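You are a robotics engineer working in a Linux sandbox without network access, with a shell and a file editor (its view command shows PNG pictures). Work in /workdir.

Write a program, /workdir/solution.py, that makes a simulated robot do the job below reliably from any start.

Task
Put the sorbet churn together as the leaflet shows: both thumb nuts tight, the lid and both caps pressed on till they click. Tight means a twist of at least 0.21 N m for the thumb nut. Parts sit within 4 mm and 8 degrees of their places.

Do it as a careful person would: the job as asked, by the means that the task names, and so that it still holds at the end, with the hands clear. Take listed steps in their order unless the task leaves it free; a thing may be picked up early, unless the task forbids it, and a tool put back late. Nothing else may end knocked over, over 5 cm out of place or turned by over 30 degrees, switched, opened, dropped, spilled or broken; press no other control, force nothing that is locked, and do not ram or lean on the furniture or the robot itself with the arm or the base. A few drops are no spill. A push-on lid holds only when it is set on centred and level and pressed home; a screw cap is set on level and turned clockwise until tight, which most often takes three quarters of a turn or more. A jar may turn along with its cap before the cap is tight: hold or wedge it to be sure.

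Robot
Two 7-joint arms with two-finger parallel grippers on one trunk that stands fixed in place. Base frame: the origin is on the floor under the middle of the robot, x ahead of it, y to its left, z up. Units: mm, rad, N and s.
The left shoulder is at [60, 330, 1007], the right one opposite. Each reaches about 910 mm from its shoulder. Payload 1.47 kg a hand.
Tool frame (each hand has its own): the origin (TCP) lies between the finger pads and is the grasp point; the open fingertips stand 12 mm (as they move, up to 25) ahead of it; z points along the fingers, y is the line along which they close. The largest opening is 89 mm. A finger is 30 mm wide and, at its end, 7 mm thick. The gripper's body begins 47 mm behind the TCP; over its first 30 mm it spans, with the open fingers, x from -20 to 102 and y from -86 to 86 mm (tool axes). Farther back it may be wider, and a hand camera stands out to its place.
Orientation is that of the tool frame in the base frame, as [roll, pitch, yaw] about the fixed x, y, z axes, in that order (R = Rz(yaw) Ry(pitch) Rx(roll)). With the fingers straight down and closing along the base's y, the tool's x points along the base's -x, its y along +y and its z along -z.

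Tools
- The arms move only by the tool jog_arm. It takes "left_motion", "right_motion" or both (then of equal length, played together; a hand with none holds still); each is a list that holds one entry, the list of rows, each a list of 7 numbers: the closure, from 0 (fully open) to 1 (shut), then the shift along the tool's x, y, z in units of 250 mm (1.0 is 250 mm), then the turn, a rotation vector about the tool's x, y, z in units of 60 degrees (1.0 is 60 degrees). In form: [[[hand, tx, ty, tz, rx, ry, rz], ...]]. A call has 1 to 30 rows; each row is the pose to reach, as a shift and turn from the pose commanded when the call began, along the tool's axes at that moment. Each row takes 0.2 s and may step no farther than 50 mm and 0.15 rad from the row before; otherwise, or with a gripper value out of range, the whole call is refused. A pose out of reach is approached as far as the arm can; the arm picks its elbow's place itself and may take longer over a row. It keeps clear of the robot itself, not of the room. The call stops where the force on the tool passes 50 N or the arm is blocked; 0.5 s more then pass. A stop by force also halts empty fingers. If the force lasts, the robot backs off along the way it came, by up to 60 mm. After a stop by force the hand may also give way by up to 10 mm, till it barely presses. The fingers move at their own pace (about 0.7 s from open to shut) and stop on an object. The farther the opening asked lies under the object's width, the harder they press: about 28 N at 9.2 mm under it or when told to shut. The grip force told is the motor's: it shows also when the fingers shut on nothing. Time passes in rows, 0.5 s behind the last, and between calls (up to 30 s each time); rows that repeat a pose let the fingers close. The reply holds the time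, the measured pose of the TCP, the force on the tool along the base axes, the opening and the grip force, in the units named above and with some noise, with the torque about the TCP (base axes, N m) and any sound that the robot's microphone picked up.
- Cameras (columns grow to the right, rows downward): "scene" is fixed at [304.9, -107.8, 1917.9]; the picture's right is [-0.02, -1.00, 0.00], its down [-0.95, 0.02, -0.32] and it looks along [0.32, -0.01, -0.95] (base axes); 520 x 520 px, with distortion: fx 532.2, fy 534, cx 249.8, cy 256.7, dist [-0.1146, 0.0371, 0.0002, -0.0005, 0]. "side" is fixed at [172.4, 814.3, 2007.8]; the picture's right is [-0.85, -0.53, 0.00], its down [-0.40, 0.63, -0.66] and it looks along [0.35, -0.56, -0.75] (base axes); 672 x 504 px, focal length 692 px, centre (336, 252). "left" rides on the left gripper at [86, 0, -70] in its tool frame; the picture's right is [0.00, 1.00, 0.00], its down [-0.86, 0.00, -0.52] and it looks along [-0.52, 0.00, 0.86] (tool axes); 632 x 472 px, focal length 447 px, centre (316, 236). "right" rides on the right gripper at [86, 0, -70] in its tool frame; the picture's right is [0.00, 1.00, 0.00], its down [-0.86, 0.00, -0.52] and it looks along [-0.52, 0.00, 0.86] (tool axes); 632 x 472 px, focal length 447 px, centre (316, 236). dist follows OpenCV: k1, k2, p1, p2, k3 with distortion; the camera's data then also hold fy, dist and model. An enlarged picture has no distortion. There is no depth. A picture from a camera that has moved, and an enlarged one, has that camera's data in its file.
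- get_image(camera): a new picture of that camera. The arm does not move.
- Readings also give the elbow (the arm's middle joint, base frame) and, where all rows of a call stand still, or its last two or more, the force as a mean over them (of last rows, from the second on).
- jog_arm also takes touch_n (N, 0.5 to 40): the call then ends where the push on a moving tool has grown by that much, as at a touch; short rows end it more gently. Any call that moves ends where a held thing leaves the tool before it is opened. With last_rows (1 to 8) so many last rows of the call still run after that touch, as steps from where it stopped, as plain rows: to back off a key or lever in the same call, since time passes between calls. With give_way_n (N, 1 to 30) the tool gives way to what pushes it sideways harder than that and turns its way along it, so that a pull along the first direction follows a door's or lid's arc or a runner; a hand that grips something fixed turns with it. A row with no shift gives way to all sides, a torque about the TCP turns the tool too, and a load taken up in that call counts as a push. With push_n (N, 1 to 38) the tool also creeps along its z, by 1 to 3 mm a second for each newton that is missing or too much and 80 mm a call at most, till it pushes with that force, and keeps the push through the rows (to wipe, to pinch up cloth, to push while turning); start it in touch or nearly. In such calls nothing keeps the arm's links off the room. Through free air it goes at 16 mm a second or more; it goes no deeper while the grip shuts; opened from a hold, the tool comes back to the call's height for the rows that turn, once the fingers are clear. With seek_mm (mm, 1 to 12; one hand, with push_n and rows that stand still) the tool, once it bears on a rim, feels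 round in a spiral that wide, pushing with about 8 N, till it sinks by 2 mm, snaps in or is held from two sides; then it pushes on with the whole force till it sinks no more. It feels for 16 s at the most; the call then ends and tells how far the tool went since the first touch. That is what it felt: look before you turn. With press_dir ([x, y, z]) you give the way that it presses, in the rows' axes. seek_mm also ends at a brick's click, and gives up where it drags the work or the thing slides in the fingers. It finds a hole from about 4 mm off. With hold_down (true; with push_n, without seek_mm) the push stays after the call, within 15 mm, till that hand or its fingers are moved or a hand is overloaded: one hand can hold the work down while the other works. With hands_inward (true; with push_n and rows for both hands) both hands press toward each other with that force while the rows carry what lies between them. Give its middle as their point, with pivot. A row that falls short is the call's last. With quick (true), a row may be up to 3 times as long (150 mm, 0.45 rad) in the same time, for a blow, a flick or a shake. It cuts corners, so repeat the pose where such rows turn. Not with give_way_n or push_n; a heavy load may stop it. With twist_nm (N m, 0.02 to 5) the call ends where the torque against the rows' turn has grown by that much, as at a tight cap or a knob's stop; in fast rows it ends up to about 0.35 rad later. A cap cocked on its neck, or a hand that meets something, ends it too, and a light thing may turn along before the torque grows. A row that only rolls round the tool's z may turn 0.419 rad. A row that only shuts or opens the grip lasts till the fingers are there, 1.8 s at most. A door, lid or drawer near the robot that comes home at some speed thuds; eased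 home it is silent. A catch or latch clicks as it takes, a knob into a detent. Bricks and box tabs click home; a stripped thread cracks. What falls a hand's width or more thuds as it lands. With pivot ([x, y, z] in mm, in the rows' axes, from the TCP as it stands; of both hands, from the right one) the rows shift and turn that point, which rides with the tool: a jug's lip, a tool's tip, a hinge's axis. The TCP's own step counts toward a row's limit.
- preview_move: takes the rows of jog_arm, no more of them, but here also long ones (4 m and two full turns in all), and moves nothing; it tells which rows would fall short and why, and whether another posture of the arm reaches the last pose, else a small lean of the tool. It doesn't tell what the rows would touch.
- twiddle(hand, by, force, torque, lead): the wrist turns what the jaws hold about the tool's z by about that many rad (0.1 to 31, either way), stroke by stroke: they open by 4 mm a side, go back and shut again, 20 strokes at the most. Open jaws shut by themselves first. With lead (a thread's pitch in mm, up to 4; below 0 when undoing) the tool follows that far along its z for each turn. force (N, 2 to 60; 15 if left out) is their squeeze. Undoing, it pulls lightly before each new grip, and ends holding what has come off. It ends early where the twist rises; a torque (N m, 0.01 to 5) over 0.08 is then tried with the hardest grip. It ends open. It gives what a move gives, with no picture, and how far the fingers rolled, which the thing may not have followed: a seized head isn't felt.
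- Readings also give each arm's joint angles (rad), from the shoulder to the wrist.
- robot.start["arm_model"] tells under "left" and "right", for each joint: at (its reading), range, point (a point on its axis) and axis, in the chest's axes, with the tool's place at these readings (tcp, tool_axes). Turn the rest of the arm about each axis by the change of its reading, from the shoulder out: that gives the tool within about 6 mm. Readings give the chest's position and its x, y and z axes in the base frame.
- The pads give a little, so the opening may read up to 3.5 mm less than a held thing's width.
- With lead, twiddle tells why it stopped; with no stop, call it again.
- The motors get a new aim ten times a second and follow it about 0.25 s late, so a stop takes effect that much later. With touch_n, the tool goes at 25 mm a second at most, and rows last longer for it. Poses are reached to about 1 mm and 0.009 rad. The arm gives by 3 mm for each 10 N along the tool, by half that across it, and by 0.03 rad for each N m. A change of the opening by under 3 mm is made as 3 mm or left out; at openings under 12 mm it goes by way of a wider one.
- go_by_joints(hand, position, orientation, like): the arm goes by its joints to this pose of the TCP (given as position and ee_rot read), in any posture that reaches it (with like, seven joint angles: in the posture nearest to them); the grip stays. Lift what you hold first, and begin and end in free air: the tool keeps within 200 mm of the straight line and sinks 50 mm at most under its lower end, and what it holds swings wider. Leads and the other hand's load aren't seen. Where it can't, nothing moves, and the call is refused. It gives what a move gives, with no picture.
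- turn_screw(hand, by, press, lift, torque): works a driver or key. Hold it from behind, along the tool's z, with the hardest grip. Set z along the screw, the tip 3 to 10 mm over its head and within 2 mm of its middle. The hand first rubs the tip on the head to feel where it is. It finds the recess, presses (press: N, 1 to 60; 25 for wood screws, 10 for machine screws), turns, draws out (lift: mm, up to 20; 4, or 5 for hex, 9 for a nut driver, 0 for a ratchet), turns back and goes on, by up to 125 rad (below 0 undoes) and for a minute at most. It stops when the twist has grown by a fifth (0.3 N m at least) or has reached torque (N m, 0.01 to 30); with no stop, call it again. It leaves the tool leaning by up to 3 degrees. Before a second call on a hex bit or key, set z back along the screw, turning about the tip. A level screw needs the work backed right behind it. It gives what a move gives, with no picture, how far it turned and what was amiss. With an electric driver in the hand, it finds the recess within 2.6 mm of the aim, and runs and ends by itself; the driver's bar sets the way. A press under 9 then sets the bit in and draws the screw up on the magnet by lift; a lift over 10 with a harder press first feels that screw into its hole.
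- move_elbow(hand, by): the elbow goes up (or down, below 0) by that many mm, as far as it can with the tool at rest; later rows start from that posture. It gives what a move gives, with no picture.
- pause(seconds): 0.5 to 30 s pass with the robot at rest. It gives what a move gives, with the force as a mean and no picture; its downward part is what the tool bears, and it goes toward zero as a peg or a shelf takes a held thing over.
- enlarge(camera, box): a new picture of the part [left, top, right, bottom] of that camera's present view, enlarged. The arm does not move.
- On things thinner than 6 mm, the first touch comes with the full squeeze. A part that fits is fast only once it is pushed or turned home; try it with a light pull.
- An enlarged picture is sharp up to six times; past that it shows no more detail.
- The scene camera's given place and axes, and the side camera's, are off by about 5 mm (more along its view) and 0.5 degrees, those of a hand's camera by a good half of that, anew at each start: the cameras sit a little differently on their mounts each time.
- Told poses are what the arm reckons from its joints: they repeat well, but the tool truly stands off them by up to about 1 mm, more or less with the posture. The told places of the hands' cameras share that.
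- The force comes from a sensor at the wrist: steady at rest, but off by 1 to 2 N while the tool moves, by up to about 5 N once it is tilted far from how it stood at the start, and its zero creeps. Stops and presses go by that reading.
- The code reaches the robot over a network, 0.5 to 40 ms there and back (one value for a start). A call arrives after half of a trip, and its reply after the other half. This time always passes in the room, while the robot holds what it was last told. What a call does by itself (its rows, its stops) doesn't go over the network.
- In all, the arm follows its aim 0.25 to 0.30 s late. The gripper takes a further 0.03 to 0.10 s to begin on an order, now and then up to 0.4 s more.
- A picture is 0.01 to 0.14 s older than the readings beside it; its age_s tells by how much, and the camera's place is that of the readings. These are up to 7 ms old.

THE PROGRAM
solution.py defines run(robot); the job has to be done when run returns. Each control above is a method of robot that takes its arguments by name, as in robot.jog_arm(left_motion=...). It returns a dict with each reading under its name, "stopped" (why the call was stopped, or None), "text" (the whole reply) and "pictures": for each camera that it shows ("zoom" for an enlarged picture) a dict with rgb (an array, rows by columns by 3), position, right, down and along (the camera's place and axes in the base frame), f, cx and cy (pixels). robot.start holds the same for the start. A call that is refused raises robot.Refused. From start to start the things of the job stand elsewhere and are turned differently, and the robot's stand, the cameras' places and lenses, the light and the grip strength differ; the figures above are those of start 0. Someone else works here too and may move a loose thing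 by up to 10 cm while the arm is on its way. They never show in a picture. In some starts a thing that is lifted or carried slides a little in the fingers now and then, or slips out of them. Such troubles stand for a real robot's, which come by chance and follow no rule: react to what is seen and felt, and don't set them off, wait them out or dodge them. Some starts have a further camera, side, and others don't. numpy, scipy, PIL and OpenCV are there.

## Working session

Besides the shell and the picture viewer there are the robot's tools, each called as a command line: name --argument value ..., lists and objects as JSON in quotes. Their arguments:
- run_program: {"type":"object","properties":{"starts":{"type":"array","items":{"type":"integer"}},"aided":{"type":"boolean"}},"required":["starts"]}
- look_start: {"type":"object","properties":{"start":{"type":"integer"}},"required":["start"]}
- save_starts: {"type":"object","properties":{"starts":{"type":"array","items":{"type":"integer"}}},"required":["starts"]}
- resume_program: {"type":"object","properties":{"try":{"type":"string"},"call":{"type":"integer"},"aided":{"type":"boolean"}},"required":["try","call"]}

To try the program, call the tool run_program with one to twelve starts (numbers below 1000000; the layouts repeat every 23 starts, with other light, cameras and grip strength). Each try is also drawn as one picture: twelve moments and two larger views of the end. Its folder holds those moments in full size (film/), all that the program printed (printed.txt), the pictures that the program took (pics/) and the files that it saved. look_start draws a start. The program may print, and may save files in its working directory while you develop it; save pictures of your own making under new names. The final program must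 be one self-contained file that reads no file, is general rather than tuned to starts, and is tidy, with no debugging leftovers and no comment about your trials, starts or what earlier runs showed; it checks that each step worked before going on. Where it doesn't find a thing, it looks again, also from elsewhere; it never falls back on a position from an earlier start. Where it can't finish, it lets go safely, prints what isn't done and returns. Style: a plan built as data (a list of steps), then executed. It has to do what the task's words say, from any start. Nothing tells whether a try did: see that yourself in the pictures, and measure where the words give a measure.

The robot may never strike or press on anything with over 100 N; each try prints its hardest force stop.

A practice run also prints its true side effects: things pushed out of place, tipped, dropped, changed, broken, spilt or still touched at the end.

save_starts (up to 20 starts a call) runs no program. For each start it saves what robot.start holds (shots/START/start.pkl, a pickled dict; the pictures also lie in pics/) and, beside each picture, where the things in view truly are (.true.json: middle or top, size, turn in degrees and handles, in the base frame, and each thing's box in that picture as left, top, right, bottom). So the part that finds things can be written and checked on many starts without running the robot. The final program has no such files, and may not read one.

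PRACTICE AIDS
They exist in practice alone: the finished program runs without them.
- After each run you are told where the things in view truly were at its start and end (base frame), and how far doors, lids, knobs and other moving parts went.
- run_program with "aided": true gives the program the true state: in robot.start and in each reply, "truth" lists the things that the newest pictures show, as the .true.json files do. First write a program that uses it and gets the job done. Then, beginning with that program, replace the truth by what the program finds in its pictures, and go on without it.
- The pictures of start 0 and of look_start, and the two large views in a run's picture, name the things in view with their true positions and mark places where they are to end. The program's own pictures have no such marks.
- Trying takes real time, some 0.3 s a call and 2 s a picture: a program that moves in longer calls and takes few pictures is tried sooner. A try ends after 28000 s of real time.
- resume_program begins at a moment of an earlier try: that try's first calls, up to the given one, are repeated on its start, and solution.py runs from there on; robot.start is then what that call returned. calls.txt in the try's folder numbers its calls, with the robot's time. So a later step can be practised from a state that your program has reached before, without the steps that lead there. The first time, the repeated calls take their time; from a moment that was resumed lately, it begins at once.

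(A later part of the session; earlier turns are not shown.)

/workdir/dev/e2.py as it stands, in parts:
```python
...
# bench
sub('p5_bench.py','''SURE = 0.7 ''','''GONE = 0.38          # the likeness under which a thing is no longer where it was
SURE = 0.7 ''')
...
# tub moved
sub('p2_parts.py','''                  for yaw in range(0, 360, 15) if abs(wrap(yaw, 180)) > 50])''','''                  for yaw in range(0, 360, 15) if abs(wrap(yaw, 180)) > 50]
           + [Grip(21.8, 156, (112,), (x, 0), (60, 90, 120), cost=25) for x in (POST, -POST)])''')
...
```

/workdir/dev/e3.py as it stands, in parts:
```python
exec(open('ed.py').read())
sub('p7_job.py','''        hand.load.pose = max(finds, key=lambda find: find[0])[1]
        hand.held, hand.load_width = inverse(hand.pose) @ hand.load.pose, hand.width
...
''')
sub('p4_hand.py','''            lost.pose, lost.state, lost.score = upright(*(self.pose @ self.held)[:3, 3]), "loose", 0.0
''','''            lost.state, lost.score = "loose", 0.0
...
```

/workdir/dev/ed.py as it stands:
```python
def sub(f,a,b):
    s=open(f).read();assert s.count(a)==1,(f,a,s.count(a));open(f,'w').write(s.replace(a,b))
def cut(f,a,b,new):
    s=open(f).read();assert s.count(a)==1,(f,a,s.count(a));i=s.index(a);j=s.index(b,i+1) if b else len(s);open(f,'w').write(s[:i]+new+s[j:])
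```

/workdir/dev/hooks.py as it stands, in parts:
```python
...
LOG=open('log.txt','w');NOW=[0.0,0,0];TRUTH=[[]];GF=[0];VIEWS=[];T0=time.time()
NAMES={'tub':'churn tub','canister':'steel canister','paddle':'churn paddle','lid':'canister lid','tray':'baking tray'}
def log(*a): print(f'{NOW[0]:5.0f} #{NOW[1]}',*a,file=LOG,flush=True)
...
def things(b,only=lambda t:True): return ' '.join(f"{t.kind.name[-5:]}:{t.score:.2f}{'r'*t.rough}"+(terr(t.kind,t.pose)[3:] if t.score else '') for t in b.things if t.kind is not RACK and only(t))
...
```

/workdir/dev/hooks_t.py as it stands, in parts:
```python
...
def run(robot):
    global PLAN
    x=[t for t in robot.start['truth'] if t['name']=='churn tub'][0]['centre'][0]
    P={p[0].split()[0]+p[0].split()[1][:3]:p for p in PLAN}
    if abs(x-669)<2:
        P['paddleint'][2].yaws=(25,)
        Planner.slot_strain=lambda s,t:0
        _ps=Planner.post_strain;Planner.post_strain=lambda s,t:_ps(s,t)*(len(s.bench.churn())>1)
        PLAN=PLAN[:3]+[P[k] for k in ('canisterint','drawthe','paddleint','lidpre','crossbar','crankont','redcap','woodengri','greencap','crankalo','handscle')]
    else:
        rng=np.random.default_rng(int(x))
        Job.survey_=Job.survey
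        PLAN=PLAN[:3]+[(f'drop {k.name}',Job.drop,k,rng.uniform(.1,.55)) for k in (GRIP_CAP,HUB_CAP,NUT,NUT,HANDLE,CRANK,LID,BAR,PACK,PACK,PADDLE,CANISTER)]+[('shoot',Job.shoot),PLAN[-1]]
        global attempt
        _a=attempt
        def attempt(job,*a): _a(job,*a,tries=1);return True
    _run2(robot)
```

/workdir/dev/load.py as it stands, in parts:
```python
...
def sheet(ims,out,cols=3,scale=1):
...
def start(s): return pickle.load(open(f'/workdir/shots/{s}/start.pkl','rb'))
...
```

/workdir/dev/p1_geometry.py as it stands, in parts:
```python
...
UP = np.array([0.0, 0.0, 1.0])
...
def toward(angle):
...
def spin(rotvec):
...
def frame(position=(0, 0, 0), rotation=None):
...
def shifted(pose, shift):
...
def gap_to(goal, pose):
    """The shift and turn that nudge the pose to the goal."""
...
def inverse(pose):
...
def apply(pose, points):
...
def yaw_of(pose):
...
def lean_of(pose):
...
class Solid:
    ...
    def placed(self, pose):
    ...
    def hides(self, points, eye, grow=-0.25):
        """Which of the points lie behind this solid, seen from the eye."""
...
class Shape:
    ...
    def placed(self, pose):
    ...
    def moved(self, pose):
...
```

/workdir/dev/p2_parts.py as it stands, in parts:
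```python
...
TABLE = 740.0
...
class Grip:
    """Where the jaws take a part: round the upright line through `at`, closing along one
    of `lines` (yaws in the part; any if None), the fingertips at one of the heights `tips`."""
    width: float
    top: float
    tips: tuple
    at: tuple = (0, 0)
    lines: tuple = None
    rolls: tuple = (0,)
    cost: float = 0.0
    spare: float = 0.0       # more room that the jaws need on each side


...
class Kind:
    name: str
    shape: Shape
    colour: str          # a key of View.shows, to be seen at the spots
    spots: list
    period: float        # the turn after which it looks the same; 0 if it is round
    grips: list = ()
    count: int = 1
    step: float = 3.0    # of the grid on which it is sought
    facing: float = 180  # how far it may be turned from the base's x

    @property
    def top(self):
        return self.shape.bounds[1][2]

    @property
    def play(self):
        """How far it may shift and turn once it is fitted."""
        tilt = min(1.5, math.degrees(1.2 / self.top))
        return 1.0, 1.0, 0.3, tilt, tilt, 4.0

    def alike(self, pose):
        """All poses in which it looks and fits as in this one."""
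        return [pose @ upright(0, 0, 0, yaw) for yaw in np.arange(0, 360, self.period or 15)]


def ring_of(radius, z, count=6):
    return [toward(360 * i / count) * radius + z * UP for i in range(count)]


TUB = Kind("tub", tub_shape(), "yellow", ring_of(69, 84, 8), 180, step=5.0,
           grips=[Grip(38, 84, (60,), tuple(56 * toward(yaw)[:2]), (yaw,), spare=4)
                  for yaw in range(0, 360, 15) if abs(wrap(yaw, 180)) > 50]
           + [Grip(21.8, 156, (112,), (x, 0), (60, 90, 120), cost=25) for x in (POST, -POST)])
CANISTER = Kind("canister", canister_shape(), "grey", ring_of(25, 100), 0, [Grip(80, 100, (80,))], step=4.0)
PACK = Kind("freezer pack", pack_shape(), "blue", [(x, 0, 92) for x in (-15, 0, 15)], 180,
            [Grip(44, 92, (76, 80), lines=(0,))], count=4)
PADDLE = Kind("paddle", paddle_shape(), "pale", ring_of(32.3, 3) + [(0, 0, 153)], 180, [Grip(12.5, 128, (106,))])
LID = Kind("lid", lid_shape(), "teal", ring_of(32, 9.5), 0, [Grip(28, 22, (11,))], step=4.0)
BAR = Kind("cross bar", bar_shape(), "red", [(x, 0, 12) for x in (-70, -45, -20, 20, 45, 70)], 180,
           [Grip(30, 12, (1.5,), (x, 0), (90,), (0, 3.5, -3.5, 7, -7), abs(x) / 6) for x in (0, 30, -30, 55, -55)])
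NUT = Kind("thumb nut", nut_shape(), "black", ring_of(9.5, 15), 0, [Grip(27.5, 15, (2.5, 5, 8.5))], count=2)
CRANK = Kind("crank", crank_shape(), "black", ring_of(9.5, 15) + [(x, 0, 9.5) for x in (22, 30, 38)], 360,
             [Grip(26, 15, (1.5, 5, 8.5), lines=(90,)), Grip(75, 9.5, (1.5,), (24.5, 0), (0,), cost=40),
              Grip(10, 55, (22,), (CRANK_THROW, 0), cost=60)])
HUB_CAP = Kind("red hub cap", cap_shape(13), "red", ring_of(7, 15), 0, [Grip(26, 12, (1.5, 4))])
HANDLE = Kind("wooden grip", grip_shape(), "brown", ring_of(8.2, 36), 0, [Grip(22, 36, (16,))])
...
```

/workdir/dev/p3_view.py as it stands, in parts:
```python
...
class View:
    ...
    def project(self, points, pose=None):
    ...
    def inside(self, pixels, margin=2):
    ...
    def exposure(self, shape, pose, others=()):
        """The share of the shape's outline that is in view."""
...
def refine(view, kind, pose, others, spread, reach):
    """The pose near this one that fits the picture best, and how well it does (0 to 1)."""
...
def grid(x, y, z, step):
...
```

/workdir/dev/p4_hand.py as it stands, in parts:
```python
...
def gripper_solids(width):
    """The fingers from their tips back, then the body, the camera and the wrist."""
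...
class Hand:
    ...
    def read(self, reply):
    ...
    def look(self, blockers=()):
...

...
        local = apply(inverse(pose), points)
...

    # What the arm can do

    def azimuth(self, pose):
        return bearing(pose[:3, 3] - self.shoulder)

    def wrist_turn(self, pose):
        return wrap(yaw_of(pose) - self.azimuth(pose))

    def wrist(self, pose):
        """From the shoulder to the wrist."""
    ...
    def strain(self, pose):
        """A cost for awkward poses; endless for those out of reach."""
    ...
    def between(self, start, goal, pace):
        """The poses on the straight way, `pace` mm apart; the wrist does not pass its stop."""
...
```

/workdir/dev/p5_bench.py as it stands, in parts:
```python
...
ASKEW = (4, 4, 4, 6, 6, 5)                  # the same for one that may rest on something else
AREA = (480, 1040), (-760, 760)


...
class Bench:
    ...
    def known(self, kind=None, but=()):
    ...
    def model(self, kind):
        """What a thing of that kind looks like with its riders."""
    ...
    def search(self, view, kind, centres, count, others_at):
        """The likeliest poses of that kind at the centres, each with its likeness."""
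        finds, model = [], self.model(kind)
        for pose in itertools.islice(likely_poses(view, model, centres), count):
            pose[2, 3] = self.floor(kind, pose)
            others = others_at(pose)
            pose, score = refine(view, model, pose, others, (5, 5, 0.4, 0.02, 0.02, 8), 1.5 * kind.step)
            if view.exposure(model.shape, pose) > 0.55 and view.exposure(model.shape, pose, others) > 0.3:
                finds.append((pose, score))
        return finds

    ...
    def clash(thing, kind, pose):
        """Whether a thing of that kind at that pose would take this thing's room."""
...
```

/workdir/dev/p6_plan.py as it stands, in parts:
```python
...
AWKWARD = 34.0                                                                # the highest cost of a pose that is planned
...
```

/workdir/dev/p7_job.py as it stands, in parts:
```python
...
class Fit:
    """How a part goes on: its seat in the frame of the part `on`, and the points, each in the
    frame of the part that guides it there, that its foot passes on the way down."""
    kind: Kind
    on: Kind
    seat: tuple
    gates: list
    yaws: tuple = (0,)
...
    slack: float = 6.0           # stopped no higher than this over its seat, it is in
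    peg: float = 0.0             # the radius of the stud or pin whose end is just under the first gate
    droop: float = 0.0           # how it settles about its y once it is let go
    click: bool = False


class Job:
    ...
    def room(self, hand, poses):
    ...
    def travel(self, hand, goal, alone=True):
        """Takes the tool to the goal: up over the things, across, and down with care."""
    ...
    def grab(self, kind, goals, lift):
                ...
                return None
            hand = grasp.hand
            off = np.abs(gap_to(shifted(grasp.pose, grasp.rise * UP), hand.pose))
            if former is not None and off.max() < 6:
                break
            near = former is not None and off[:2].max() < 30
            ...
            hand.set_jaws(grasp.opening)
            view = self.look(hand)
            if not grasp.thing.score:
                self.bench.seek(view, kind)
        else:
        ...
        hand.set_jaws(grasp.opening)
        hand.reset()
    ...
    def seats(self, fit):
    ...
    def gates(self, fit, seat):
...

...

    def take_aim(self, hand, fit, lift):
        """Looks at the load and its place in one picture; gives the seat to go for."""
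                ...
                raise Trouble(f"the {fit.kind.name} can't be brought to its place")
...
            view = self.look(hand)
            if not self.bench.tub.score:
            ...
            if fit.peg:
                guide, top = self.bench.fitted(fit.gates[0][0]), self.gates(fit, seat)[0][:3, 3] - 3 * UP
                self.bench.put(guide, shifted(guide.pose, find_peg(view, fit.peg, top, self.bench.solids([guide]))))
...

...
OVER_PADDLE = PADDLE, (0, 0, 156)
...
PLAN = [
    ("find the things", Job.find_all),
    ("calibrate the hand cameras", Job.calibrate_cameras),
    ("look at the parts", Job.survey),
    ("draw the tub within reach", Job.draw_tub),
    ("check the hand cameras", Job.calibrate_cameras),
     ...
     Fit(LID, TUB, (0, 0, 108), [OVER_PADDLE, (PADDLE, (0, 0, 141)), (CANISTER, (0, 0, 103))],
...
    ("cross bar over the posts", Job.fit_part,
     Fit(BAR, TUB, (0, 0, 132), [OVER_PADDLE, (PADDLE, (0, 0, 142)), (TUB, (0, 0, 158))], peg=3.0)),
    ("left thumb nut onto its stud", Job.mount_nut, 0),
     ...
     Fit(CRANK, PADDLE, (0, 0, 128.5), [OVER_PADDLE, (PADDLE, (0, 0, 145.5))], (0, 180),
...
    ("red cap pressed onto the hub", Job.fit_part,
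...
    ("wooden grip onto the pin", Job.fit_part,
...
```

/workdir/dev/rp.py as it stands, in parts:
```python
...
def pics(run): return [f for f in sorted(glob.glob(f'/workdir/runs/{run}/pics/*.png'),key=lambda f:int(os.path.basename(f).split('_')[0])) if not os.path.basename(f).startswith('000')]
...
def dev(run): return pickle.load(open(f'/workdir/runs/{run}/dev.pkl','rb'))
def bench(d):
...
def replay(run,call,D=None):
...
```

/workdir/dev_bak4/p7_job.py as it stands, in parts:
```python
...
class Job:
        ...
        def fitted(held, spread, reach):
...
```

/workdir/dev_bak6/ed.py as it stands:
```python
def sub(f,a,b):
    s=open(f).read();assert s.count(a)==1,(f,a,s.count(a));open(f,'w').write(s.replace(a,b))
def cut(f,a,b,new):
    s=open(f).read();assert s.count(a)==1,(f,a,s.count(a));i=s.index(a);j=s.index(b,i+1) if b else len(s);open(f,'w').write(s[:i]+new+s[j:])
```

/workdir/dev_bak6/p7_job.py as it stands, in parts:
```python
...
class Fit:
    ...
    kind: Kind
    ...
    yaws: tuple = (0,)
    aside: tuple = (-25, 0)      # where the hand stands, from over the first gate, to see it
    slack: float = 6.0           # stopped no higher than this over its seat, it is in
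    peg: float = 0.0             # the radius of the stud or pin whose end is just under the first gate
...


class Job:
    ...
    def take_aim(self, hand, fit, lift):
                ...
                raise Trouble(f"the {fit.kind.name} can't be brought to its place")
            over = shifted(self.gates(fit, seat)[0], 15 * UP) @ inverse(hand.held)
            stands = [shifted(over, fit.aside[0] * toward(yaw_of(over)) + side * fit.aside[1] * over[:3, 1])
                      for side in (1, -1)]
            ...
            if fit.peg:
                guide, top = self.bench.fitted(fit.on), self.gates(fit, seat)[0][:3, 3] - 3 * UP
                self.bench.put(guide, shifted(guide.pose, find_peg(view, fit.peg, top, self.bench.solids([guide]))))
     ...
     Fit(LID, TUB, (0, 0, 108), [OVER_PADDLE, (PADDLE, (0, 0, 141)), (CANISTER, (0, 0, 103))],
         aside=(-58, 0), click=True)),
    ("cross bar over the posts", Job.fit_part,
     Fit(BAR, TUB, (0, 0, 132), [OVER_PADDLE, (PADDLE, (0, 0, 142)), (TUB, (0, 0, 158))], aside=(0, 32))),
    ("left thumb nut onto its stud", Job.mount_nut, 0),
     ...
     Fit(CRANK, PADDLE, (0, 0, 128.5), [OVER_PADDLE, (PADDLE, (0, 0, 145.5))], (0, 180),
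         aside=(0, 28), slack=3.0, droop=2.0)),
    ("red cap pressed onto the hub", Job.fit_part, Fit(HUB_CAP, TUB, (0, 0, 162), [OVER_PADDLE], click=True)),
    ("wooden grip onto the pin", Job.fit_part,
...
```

```bash
cd /workdir/dev
python3 - <<'E'
exec(open('ed.py').read())
f='p7_job.py'
sub(f,'''    aside: tuple = (-25, 0)      # where the hand stands, from over the first gate, to see it
''','''    back: float = 25.0           # how far the hand stands back from the first gate to see it
''')
cut(f,'''            over = shifted(self.gates(fit, seat)[0], 15 * UP) @ inverse(hand.held)
''','''            view = self.look(hand)
            if not self.bench.tub.score:''','''            self.travel(hand, self.viewpoint(hand, fit, self.gates(fit, seat)[0]))
''')
sub(f,'''                guide, top = self.bench.fitted(fit.on), self.gates''','''                guide, top = self.bench.fitted(fit.gates[0][0]), self.gates''')
sub(f,'''    def take_aim(self, hand, fit, lift):''','''    def viewpoint(self, hand, fit, gate):
        """A pose of the tool near the gate in which neither the fingers nor the load hide the peg under it."""
        over, options = shifted(gate, 15 * UP) @ inverse(hand.held), []
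        peg = gate[:3, 3] + np.vstack([ring_of(fit.peg + 2, -3), ring_of(fit.peg + 2, -12)])
        steps = itertools.product((0, 12, 25, -25), (0, 18, -18, 34, -34, 50, -50)) if fit.peg else [(0, 0)]
        for back, aside in steps:
            stand, rise = shifted(over, aside * over[:3, 1] - (fit.back + back) * toward(yaw_of(over))), 0 * UP
            while self.room(hand, hand.between(shifted(stand, rise), shifted(over, rise), 12)) < 6:
                rise += 5 * UP
            stand = shifted(stand, rise)
            cost = 30 * hand.blind(stand, peg).mean() + math.hypot(back, aside, rise[2]) / 10
            options.append((cost + min(hand.strain(stand), AWKWARD) / 3, stand))
        return min(options, key=lambda option: option[0])[1]

    def take_aim(self, hand, fit, lift):''')
sub(f,'''         aside=(-58, 0), click=True)),''','''         back=58.0, click=True)),''')
sub(f,'''(TUB, (0, 0, 158))], aside=(0, 32))),''','''(TUB, (0, 0, 158))], peg=3.0)),''')
sub(f,'''         aside=(0, 28), slack=3.0, droop=2.0)),''','''         slack=3.0, peg=3.0, droop=2.0)),''')
sub(f,'''    ("red cap pressed onto the hub", Job.fit_part, Fit(HUB_CAP, TUB, (0, 0, 162), [OVER_PADDLE], click=True)),''','''    ("red cap pressed onto the hub", Job.fit_part,
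     Fit(HUB_CAP, TUB, (0, 0, 162), [OVER_PADDLE], peg=3.0, click=True)),''')
f='p4_hand.py'
sub(f,'''    # What the arm can do
''','''    def blind(self, pose, points):
        """Which of the points the camera would not see with the tool at that pose."""
        local = apply(inverse(pose), points)
        ahead = apply(inverse(self.lens), local)
        solids = gripper_solids(self.width)[:6] + self.load.kind.shape.placed(self.held)
        hidden = np.any([solid.hides(local, self.lens[:3, 3], 0.5) for solid in solids], axis=0)
        return hidden | (np.abs(ahead[:, :2]) > ahead[:, 2:] * (0.64, 0.48)).any(1)

    # What the arm can do
''')
E
cat > t.py <<'E'
exec(open('rp.py').read())
import re
def aims(run,step):
    out=[];on=False
    for l in open(f'/workdir/runs/{run}/log.txt'):
        m=re.match(r'\s*\d+ #(\d+) ([A-Z][A-Z0-9 ]+) \(real',l)
        if m: on=m.group(2).startswith(step)
        m=re.match(r'\s*\d+ #(\d+)\s+in grip ',l)
        if on and m: out.append(int(m.group(1)))
    return out
class R: start=start(0)
runs=[os.path.basename(d) for d in sorted(glob.glob('/workdir/runs/02[24]_start*')) if not d.endswith(('23','32'))]
P={p[0].upper():p for p in PLAN}
for step in ('CROSS','CRANK ONTO','RED CAP','WOODEN','GREEN'):
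  fit=[p for n,p in P.items() if n.startswith(step)][0][2];out=[];t0=time.time()
  for run in runs:
    a=aims(run,step)
    if not a: continue
    D=dev(run);v=min(D['views'],key=lambda v:abs(v['call']-a[0]))
    job=Job(R);job.bench=b=bench(v['after']);job.planner.bench=b
    i=int(v['hand']=='right');h=job.hands[i];h.lens,_,_,li,h.held,_=v['after']['hands'][i];h.load=b.things[li];h.width=v['width'];h.pose=v['pose']
    job.find=lambda k:None
    seat=min(job.seats(fit),key=lambda p:np.abs(gap_to(p,h.load.pose)[3:]).max());gate=job.gates(fit,seat)[0]
    s=job.viewpoint(h,fit,gate);over=shifted(gate,15*UP)@inverse(h.held)
    d=(s-over)[:3,3]@spin((0,0,yaw_of(over)))
    peg=gate[:3,3]+np.vstack([ring_of(fit.peg+2,-3),ring_of(fit.peg+2,-12)])
    out.append(f"{run[9:]}:{d[0]:.0f},{d[1]:.0f},{d[2]:.0f}/{h.blind(s,peg).sum()}({h.blind(v['pose'],peg).sum()})")
  print(step,f'{(time.time()-t0)/len(out):.1f}s',' '.join(out))
E
python3 t.py
```

```text
CROSS 0.7s 1:-24,-34,-2/0(8) 10:-24,-34,-2/0(10) 12:-24,-34,-2/0(8) 13:-24,-34,-2/0(11) 16:-24,-34,-2/0(9) 17:-24,-34,-2/0(8) 27:-24,-34,-2/0(9) 41:-24,-34,-2/0(12) 6:-24,-34,-2/0(8) 8:-24,-34,-2/0(8) 47:-24,-34,-2/0(9) 52:-24,-34,-2/0(8) 54:-24,-34,-2/0(8) 56:-24,-34,-2/0(9) 58:-24,-34,-2/0(8) 59:-24,-34,-2/0(10) 62:-24,-34,-2/0(10) 63:-49,-34,-2/0(12) 69:-24,-34,-2/0(9) 71:-24,-34,-2/0(9) 73:-24,-34,-2/0(9) 78:-23,-34,-4/0(0)
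CRANK ONTO 0.8s 1:-25,-34,0/0(8) 10:-25,-0,0/0(12) 12:-25,-34,-0/0(8) 13:-37,-18,-0/0(11) 16:-25,-0,0/0(12) 17:-25,-0,0/0(12) 27:-25,-34,0/0(9) 41:-25,0,0/0(5) 6:-25,18,-0/0(9) 8:-25,-18,-0/0(8) 47:-25,18,0/0(8) 52:-25,-34,-0/0(8) 54:-25,-18,0/0(9) 56:-25,-0,0/0(12) 58:-25,-34,-0/0(8) 59:-37,-18,0/0(9) 62:-25,-0,0/0(12) 63:-25,0,0/0(9) 69:-25,0,0/0(8) 71:-25,-34,-0/0(7) 73:-25,-34,0/0(9) 78:-25,-0,0/0(11)
RED CAP 1.0s 1:-25,-0,0/0(0) 10:-25,0,0/0(0) 12:-25,0,0/0(0) 13:-25,0,0/0(0) 16:-25,0,0/0(0) 17:-25,-0,0/0(0) 27:-25,-0,0/0(0) 41:-25,-0,0/0(0) 6:-25,0,0/0(0) 8:-25,-0,0/0(0) 47:-25,-0,0/0(0) 52:-25,-0,0/0(0) 54:-25,-0,0/0(0) 56:-25,-0,0/0(0) 58:-25,0,0/0(0) 59:-25,-0,0/0(0) 63:-25,-0,0/0(0) 69:-25,0,0/0(0) 71:-25,0,0/0(0) 73:-25,0,0/0(0) 78:-25,0,0/0(0)
WOODEN 0.7s 1:-25,-0,0/0(0) 10:-25,0,0/0(0) 12:-25,-0,0/0(0) 13:-25,0,0/0(0) 16:-25,0,0/0(0) 17:-25,0,0/0(0) 27:-25,0,0/0(0) 41:-25,-0,0/0(0) 6:-25,0,0/0(0) 8:-25,0,0/0(0) 47:-25,0,0/0(0) 52:-25,-0,0/0(0) 54:-25,0,0/0(0) 56:-25,0,0/0(0) 58:-25,-0,0/0(0) 59:-25,0,0/0(0) 63:-25,0,0/0(0) 69:-25,0,0/0(0) 71:-25,0,0/0(0) 73:-25,0,0/0(0) 78:-25,0,0/0(0)
GREEN 0.9s 1:-25,-0,0/0(0) 10:-25,0,0/0(0) 12:-25,-0,0/0(0) 13:-25,-0,0/0(0) 16:-25,-0,0/0(0) 17:-25,-0,0/0(0) 27:-25,0,0/0(0) 41:-25,-0,0/0(0) 6:-25,0,0/0(0) 8:-25,0,0/0(0) 47:-25,-0,0/0(0) 52:-25,0,0/0(0) 54:-25,-0,0/0(0) 56:-25,0,0/0(0) 58:-25,-0,0/0(0) 59:-25,-0,0/0(0) 63:-25,0,0/0(0) 69:-25,-0,0/0(0) 71:-25,-0,0/0(0) 73:-25,-0,0/0(0) 78:-25,0,0/0(0)
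```

```bash
cd /workdir/dev; python3 - <<'E'
exec(open('ed.py').read())
f='p2_parts.py'
s=open(f).read()
import re
# Grip.top is unused
s=s.replace('''    width: float
    top: float
    tips: tuple''','''    width: float
    tips: tuple''')
s=re.sub(r'Grip\(([\d.]+), [\d.]+, \(',r'Grip(\1, (',s)
open(f,'w').write(s)
sub(f,'''    facing: float = 180  # how far it may be turned from the base's x

''','''    facing: float = 180  # how far it may be turned from the base's x
    standing: "Kind" = None      # if this is a part that has fallen over: the part as it stands,
    rest: np.ndarray = None      # and the pose of that part's own frame

    @property
    def part(self):
        return self.standing or self

''')
sub(f,'''def ring_of(radius, z, count=6):
    return [toward(360 * i / count) * radius + z * UP for i in range(count)]
''','''def ring_of(radius, z, count=6):
    return [toward(360 * i / count) * radius + z * UP for i in range(count)]


def toppled(kind, foot, yaw, spots, period, grips):
    """The part, turned by the yaw, lying with the middle of its foot at `foot` and its top toward -x."""
    rest = frame(foot, spin((0, -90, 0)) @ spin((0, 0, yaw)))
    return Kind(kind.name, kind.shape.moved(rest), kind.colour, spots, period, grips,
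                step=kind.step, standing=kind, rest=rest)


def across(width, tips, places, y=0):
    """Grips on a part that lies along x."""
    return [Grip(width, tips, (x, y), (90,), cost=2 * number) for number, x in enumerate(places)]
''')
s=open(f).read()
s+='''FALLEN = (
    toppled(PACK, (46, 0, 7), 90, [(x, y, 14) for x in (-35, 0, 35) for y in (-12, 12)], 180,
            across(44, (1.5, 4), (-12, 0, -28))),
    toppled(PACK, (46, 0, 22), 0, [(x, 0, 44) for x in (-35, -12, 12, 35)], 180, across(14, (12, 22), (-20, -32))),
    toppled(CANISTER, (50, 0, 40), 0, [(x, 0, 80) for x in (-35, 0, 35)], 360, across(80, (26, 32), (-15, -28))),
    toppled(HANDLE, (18, 0, 10.8), 0, [(x, 0, 21.6) for x in (-12, 0, 12)], 180, across(22, (1.5, 4), (-4,))),
    *(toppled(CRANK, (5, -26 * side, 11.5), 90 * side, [(0, y, 22) for y in (-26, -10, 10, 26)], 360,
              across(10, (1.5, 4), (-28, -38), 26 * side)) for side in (1, -1)),
)
'''
open(f,'w').write(s)
E
grep -n "Grip(" p2_parts.py | cut -c1-140; grep -n "\.top" p*.py | cut -c1-120; grep DROPPED ../runs/023_start{46,51,57}/log.txt | grep -E "pack|canister'|crank|grip'|paddle" | cut -c17-330
cat > t.py <<'E'
exec(open('rp.py').read())
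for run in ('023_start46','023_start51','023_start57'):
    D=dev(run);V=D['views'][-10:]
    T={}
    for v in V:
        for t in v['truth']:
            if t['tilt']>2: T[(t['name'],tuple(t['centre']))]=(t['yaw'],t['tilt'])
    print(run,T)
    sheet([np.array(Image.open(pics(run)[v['pic']-1]).convert('RGB')) for v in V[:5]+V[5:]],f'/tmp/{run}.png',5,0.5)
sheet([np.array(Image.open(f'/tmp/023_start{s}.png')) for s in (46,51,57)],'t.png',1)
E
python3 t.py
```

```text
218:    return [Grip(width, tips, (x, y), (90,), cost=2 * number) for number, x in enumerate(places)]
222:           grips=[Grip(38, (60,), tuple(56 * toward(yaw)[:2]), (yaw,), spare=4)
224:           + [Grip(21.8, (112,), (x, 0), (60, 90, 120), cost=25) for x in (POST, -POST)])
225:CANISTER = Kind("canister", canister_shape(), "grey", ring_of(25, 100), 0, [Grip(80, (80,))], step=4.0)
227:            [Grip(44, (76, 80), lines=(0,))], count=4)
228:PADDLE = Kind("paddle", paddle_shape(), "pale", ring_of(32.3, 3) + [(0, 0, 153)], 180, [Grip(12.5, (106,))])
229:LID = Kind("lid", lid_shape(), "teal", ring_of(32, 9.5), 0, [Grip(28, (11,))], step=4.0)
231:           [Grip(30, (1.5,), (x, 0), (90,), (0, 3.5, -3.5, 7, -7), abs(x) / 6) for x in (0, 30, -30, 55, -55)])
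232:NUT = Kind("thumb nut", nut_shape(), "black", ring_of(9.5, 15), 0, [Grip(27.5, (2.5, 5, 8.5))], count=2)
234:             [Grip(26, (1.5, 5, 8.5), lines=(90,)), Grip(75, (1.5,), (24.5, 0), (0,), cost=40),
235:              Grip(10, (22,), (CRANK_THROW, 0), cost=60)])
236:HUB_CAP = Kind("red hub cap", cap_shape(13), "red", ring_of(7, 15), 0, [Grip(26, (1.5, 4))])
237:HANDLE = Kind("wooden grip", grip_shape(), "brown", ring_of(8.2, 36), 0, [Grip(22, (16,))])
238:GRIP_CAP = Kind("green grip cap", cap_shape(10.5), "green", ring_of(5.5, 15), 0, [Grip(21, (1.5, 4))])
p2_parts.py:197:        tilt = min(1.5, math.degrees(1.2 / self.top))
p3_view.py:204:    slack = max(1, round(0.6 * kind.step * view.scale(centres.mean(0) + kind.top * UP / 2)))
p6_plan.py:67:            rise = max(30.0, kind.top - tips + 15)
p7_job.py:103:        swing_cost = 0.004 if starts is SLID[0] else 0.002 + 0.3 / kind.top
p7_job.py:270:        top = thing.position[2] + thing.kind.top
t46/log.txt:  375 #172 DROPPED [('wooden grip', array([668.,  87., 762.]), 0)]
t46/log.txt:  424 #199 DROPPED [('crank', array([630., 180., 756.]), 90)]
t46/log.txt:  553 #271 DROPPED [('freezer pack', array([ 645., -314.,  790.]), 0), ('freezer pack', array([ 642., -364.,  790.]), 0), ('freezer pack', array([ 639., -409.,  790.]), 9), ('freezer pack', array([ 645., -443.,  812.]), 0)]
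t46/log.txt:  589 #294 DROPPED [('freezer pack', array([ 631., -264.,  762.]), 69), ('freezer pack', array([ 642., -364.,  790.]), 0), ('freezer pack', array([ 639., -409.,  790.]), 9), ('freezer pack', array([ 645., -443.,  812.]), 0)]
t46/log.txt:  628 #317 DROPPED [('churn paddle', array([ 715., -306.,  825.]), 8)]
t46/log.txt:  665 #341 DROPPED [('steel canister', array([ 735., -455.,  794.]), 0)]
t51/log.txt:  340 #159 DROPPED [('wooden grip', array([714., 173., 754.]), 90)]
t51/log.txt:  381 #183 DROPPED [('crank', array([655.,  68., 756.]), 90)]
t51/log.txt:  507 #255 DROPPED [('freezer pack', array([ 639., -250.,  790.]), 0), ('freezer pack', array([ 650., -299.,  790.]), 0), ('freezer pack', array([ 660., -348.,  790.]), 0), ('freezer pack', array([ 739., -209.,  755.]), 87)]
t51/log.txt:  547 #279 DROPPED [('freezer pack', array([ 639., -250.,  790.]), 0), ('freezer pack', array([ 650., -299.,  790.]), 0), ('freezer pack', array([ 725., -257.,  762.]), 84), ('freezer pack', array([ 741., -211.,  755.]), 90)]
t51/log.txt:  584 #302 DROPPED [('churn paddle', array([ 851., -178.,  761.]), 104)]
t51/log.txt:  621 #326 DROPPED [('steel canister', array([ 780., -423.,  784.]), 90)]
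t57/log.txt:  363 #165 DROPPED [('wooden grip', array([648.,  90., 762.]), 0)]
t57/log.txt:  402 #189 DROPPED [('crank', array([465., 217.,  12.]), 90)]
t57/log.txt:  527 #260 DROPPED [('freezer pack', array([ 648., -378.,  790.]), 0), ('freezer pack', array([ 669., -423.,  790.]), 0), ('freezer pack', array([ 690., -469.,  790.]), 0), ('freezer pack', array([ 752., -294.,  757.]), 86)]
t57/log.txt:  567 #283 DROPPED [('freezer pack', array([ 648., -378.,  790.]), 0), ('freezer pack', array([ 669., -423.,  790.]), 0), ('freezer pack', array([ 594., -328.,  755.]), 82), ('freezer pack', array([ 752., -294.,  757.]), 86)]
t57/log.txt:  616 #311 DROPPED [('churn paddle', array([ 869., -407.,  761.]), 104)]
t57/log.txt:  654 #335 DROPPED [('steel canister', array([ 938., -312.,  779.]), 90)]
023_start46 {('freezer pack', (631.0, -264.0, 762.0)): (-6.0, 69), ('freezer pack', (639.0, -409.0, 790.0)): (-4.0, 9), ('churn paddle', (715.0, -306.0, 825.0)): (-65.0, 8), ('cross bar', (716.0, 57.0, 756.0)): (-73.0, 3), ('crank', (629.0, 183.0, 756.0)): (44.0, 90), ('canister lid', (660.0, 118.0, 764.0)): (139.0, 151)}
023_start51 {('steel canister', (780.0, -423.0, 784.0)): (66.0, 90), ('freezer pack', (715.0, -261.0, 761.0)): (-8.0, 79), ('freezer pack', (739.0, -208.0, 755.0)): (116.0, 89), ('churn paddle', (851.0, -178.0, 761.0)): (-39.0, 104), ('cross bar', (697.0, 106.0, 760.0)): (-32.0, 6), ('wooden grip', (714.0, 173.0, 754.0)): (-7.0, 90), ('canister lid', (678.0, 274.0, 762.0)): (-100.0, 12), ('thumb nut', (684.0, 256.0, 751.0)): (92.0, 180), ('thumb nut', (780.0, -83.0, 753.0)): (117.0, 90)}
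023_start57 {('steel canister', (938.0, -312.0, 779.0)): (176.0, 90), ('freezer pack', (668.0, -418.0, 790.0)): (25.0, 9), ('freezer pack', (594.0, -328.0, 755.0)): (163.0, 82), ('freezer pack', (752.0, -291.0, 757.0)): (140.0, 86), ('churn paddle', (1003.0, -385.0, 760.0)): (178.0, 102), ('cross bar', (679.0, -3.0, 766.0)): (-48.0, 11), ('crank', (465.0, 217.0, 12.0)): (66.0, 90), ('wooden grip', (658.0, 149.0, 754.0)): (176.0, 90), ('canister lid', (630.0, 51.0, 759.0)): (-127.0, 7), ('thumb nut', (695.0, 356.0, 747.0)): (28.0, 180)}
```

View /workdir/dev/t.png

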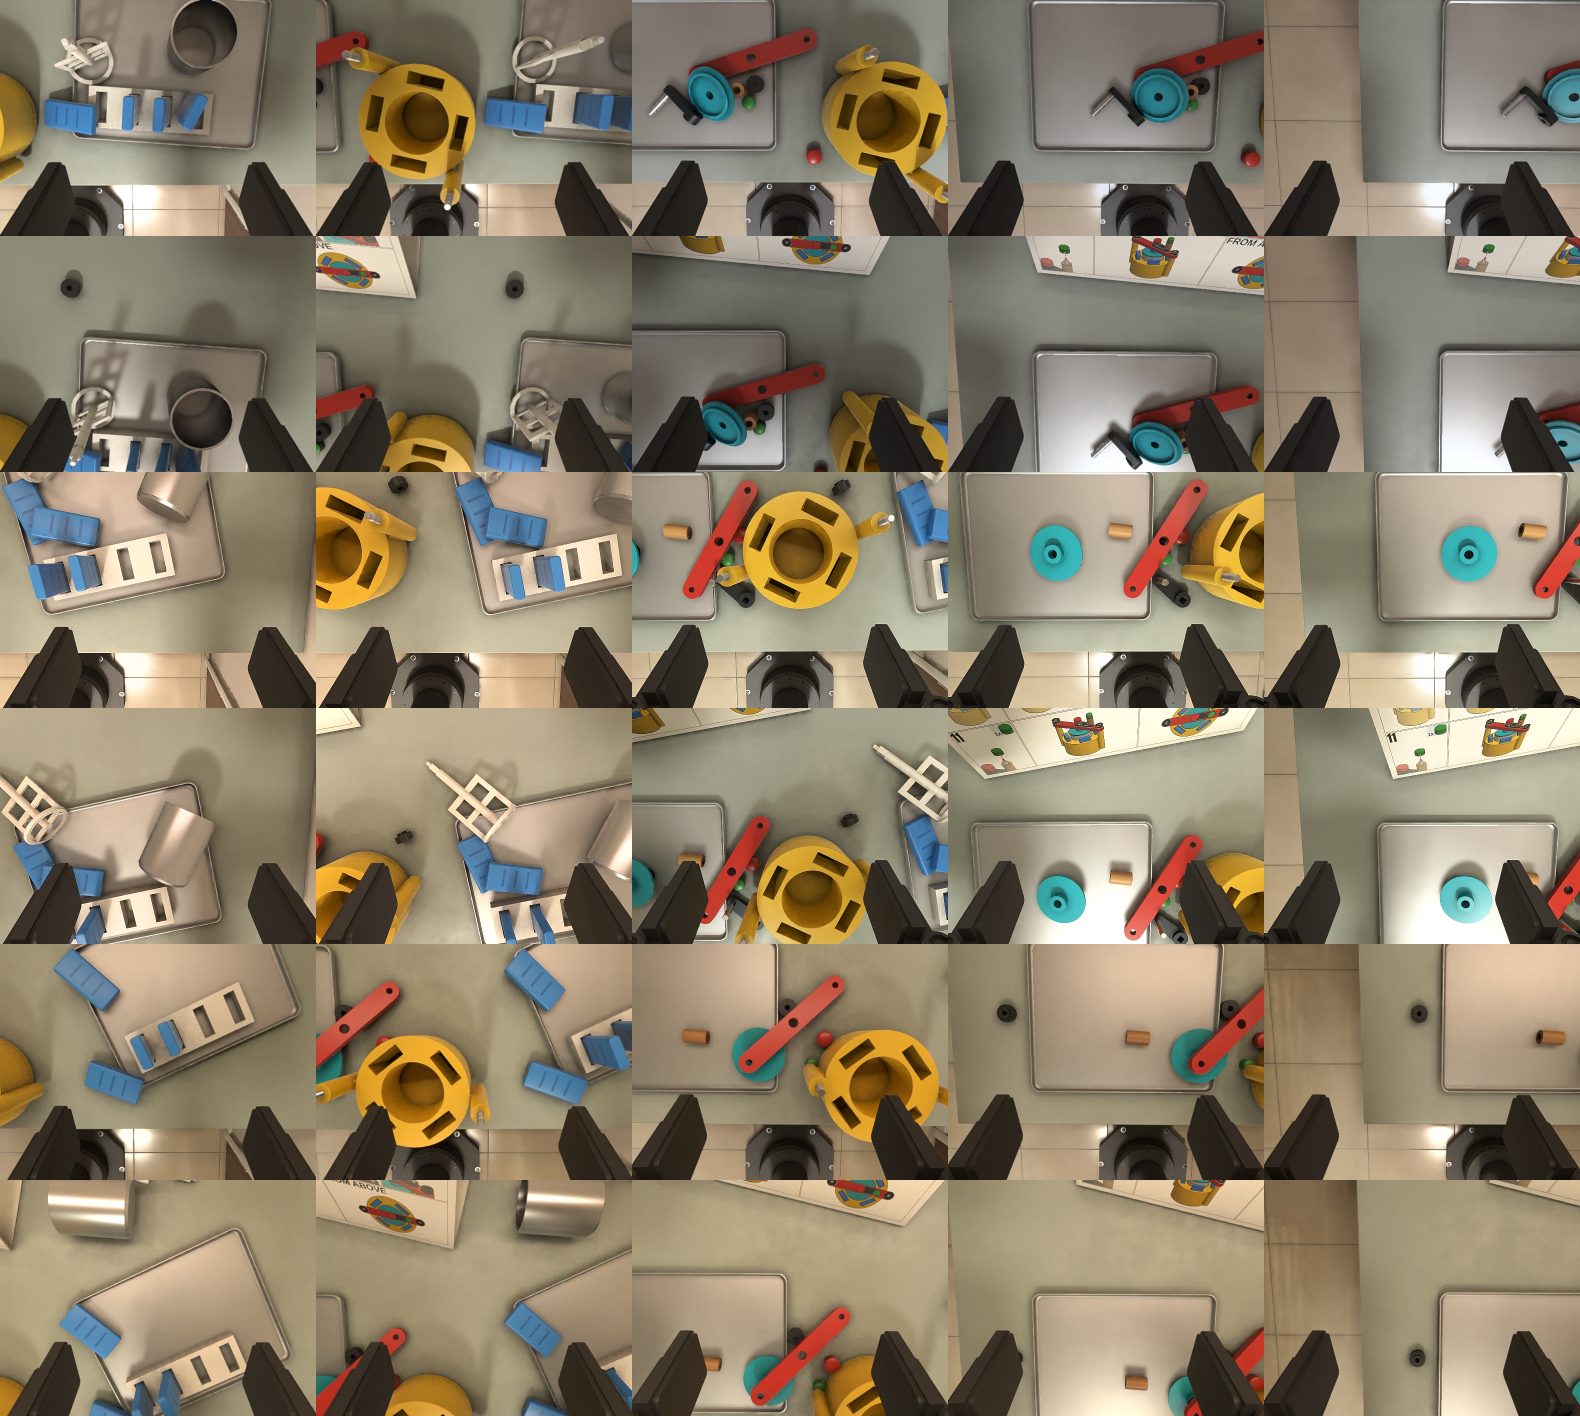

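```bash
cd /workdir/dev; python3 - <<'E'
exec(open('ed.py').read())
f='p5_bench.py'
sub(f,'''AREA = (480, 1040), (-760, 760)
''','''TUMBLED = (5, 5, 8, 10, 10, 8)              # the same for one that has fallen and is yet to be seen from near
AREA = (480, 1040), (-760, 760)
''')
sub(f,'''            if view.exposure(model.shape, pose) > 0.55 and''','''            if kind.standing:
                tilted, merit = refine(view, model, pose, others, TUMBLED, 2.5 * kind.step)
                if merit > score + 0.05:
                    pose, score = tilted, merit
            if view.exposure(model.shape, pose) > 0.55 and''')
E
cat > f1.py <<'E'
exec(open('rp.py').read())
NAMES={'tub':'churn tub','canister':'steel canister','paddle':'churn paddle','lid':'canister lid','tray':'baking tray'}
for run in sys.argv[1:]:
    D=dev(run);V=D['views'][-10:];T={}
    for v in V:
        for t in v['truth']: T[(t['name'],tuple(t['centre']))]=t
    for n,v in enumerate(V):
        view,b0,b,v=replay(run,v['call'],D);out=[]
        for k in FALLEN:
            t0=time.time()
            centres=grid(*AREA,TABLE+2,k.step);centres=centres[view.inside(view.project(centres),10)]
            finds=b.search(view,k,centres,6+3*k.part.count,lambda pose:b.solids([t for t in b.known() if b.clash(t,k,pose)]))
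            seen=[]
            for pose,s in sorted(finds,key=lambda f:-f[1]):
                c=apply(pose@k.rest,(24.5 if k.part is CRANK else 0,0,k.part.top/2))
                if s<.55 or any(np.linalg.norm(c-q)<12 for q in seen): continue
                seen.append(c)
                tt=[t for t in T.values() if t['name']==NAMES.get(k.name,k.name)]
                t=min(tt,key=lambda t:np.linalg.norm(c-t['centre']));e=c-t['centre']
                out.append(f"{FALLEN.index(k)}{k.name[-5:]} {s:.2f} "+(f"e{np.round(e)} {lean_of(pose@k.rest):.0f}/{t['tilt']}" if np.linalg.norm(e[:2])<25 else 'FALSE'))
            out.append(f'({time.time()-t0:.0f}s)') if time.time()-t0>8 else 0
        print(run[-2:],n,' | '.join(out),flush=True)
E
(OMP_NUM_THREADS=1 python3 f1.py 023_start51 > /tmp/a.txt 2>&1 &  OMP_NUM_THREADS=1 python3 f1.py 023_start57 023_start46 > /tmp/b.txt 2>&1; wait); cat /tmp/a.txt /tmp/b.txt
```

```text
Still running in the background as job /tmp/bash_jobs.1000/9d7fbc039e59 (pid 8247).
```

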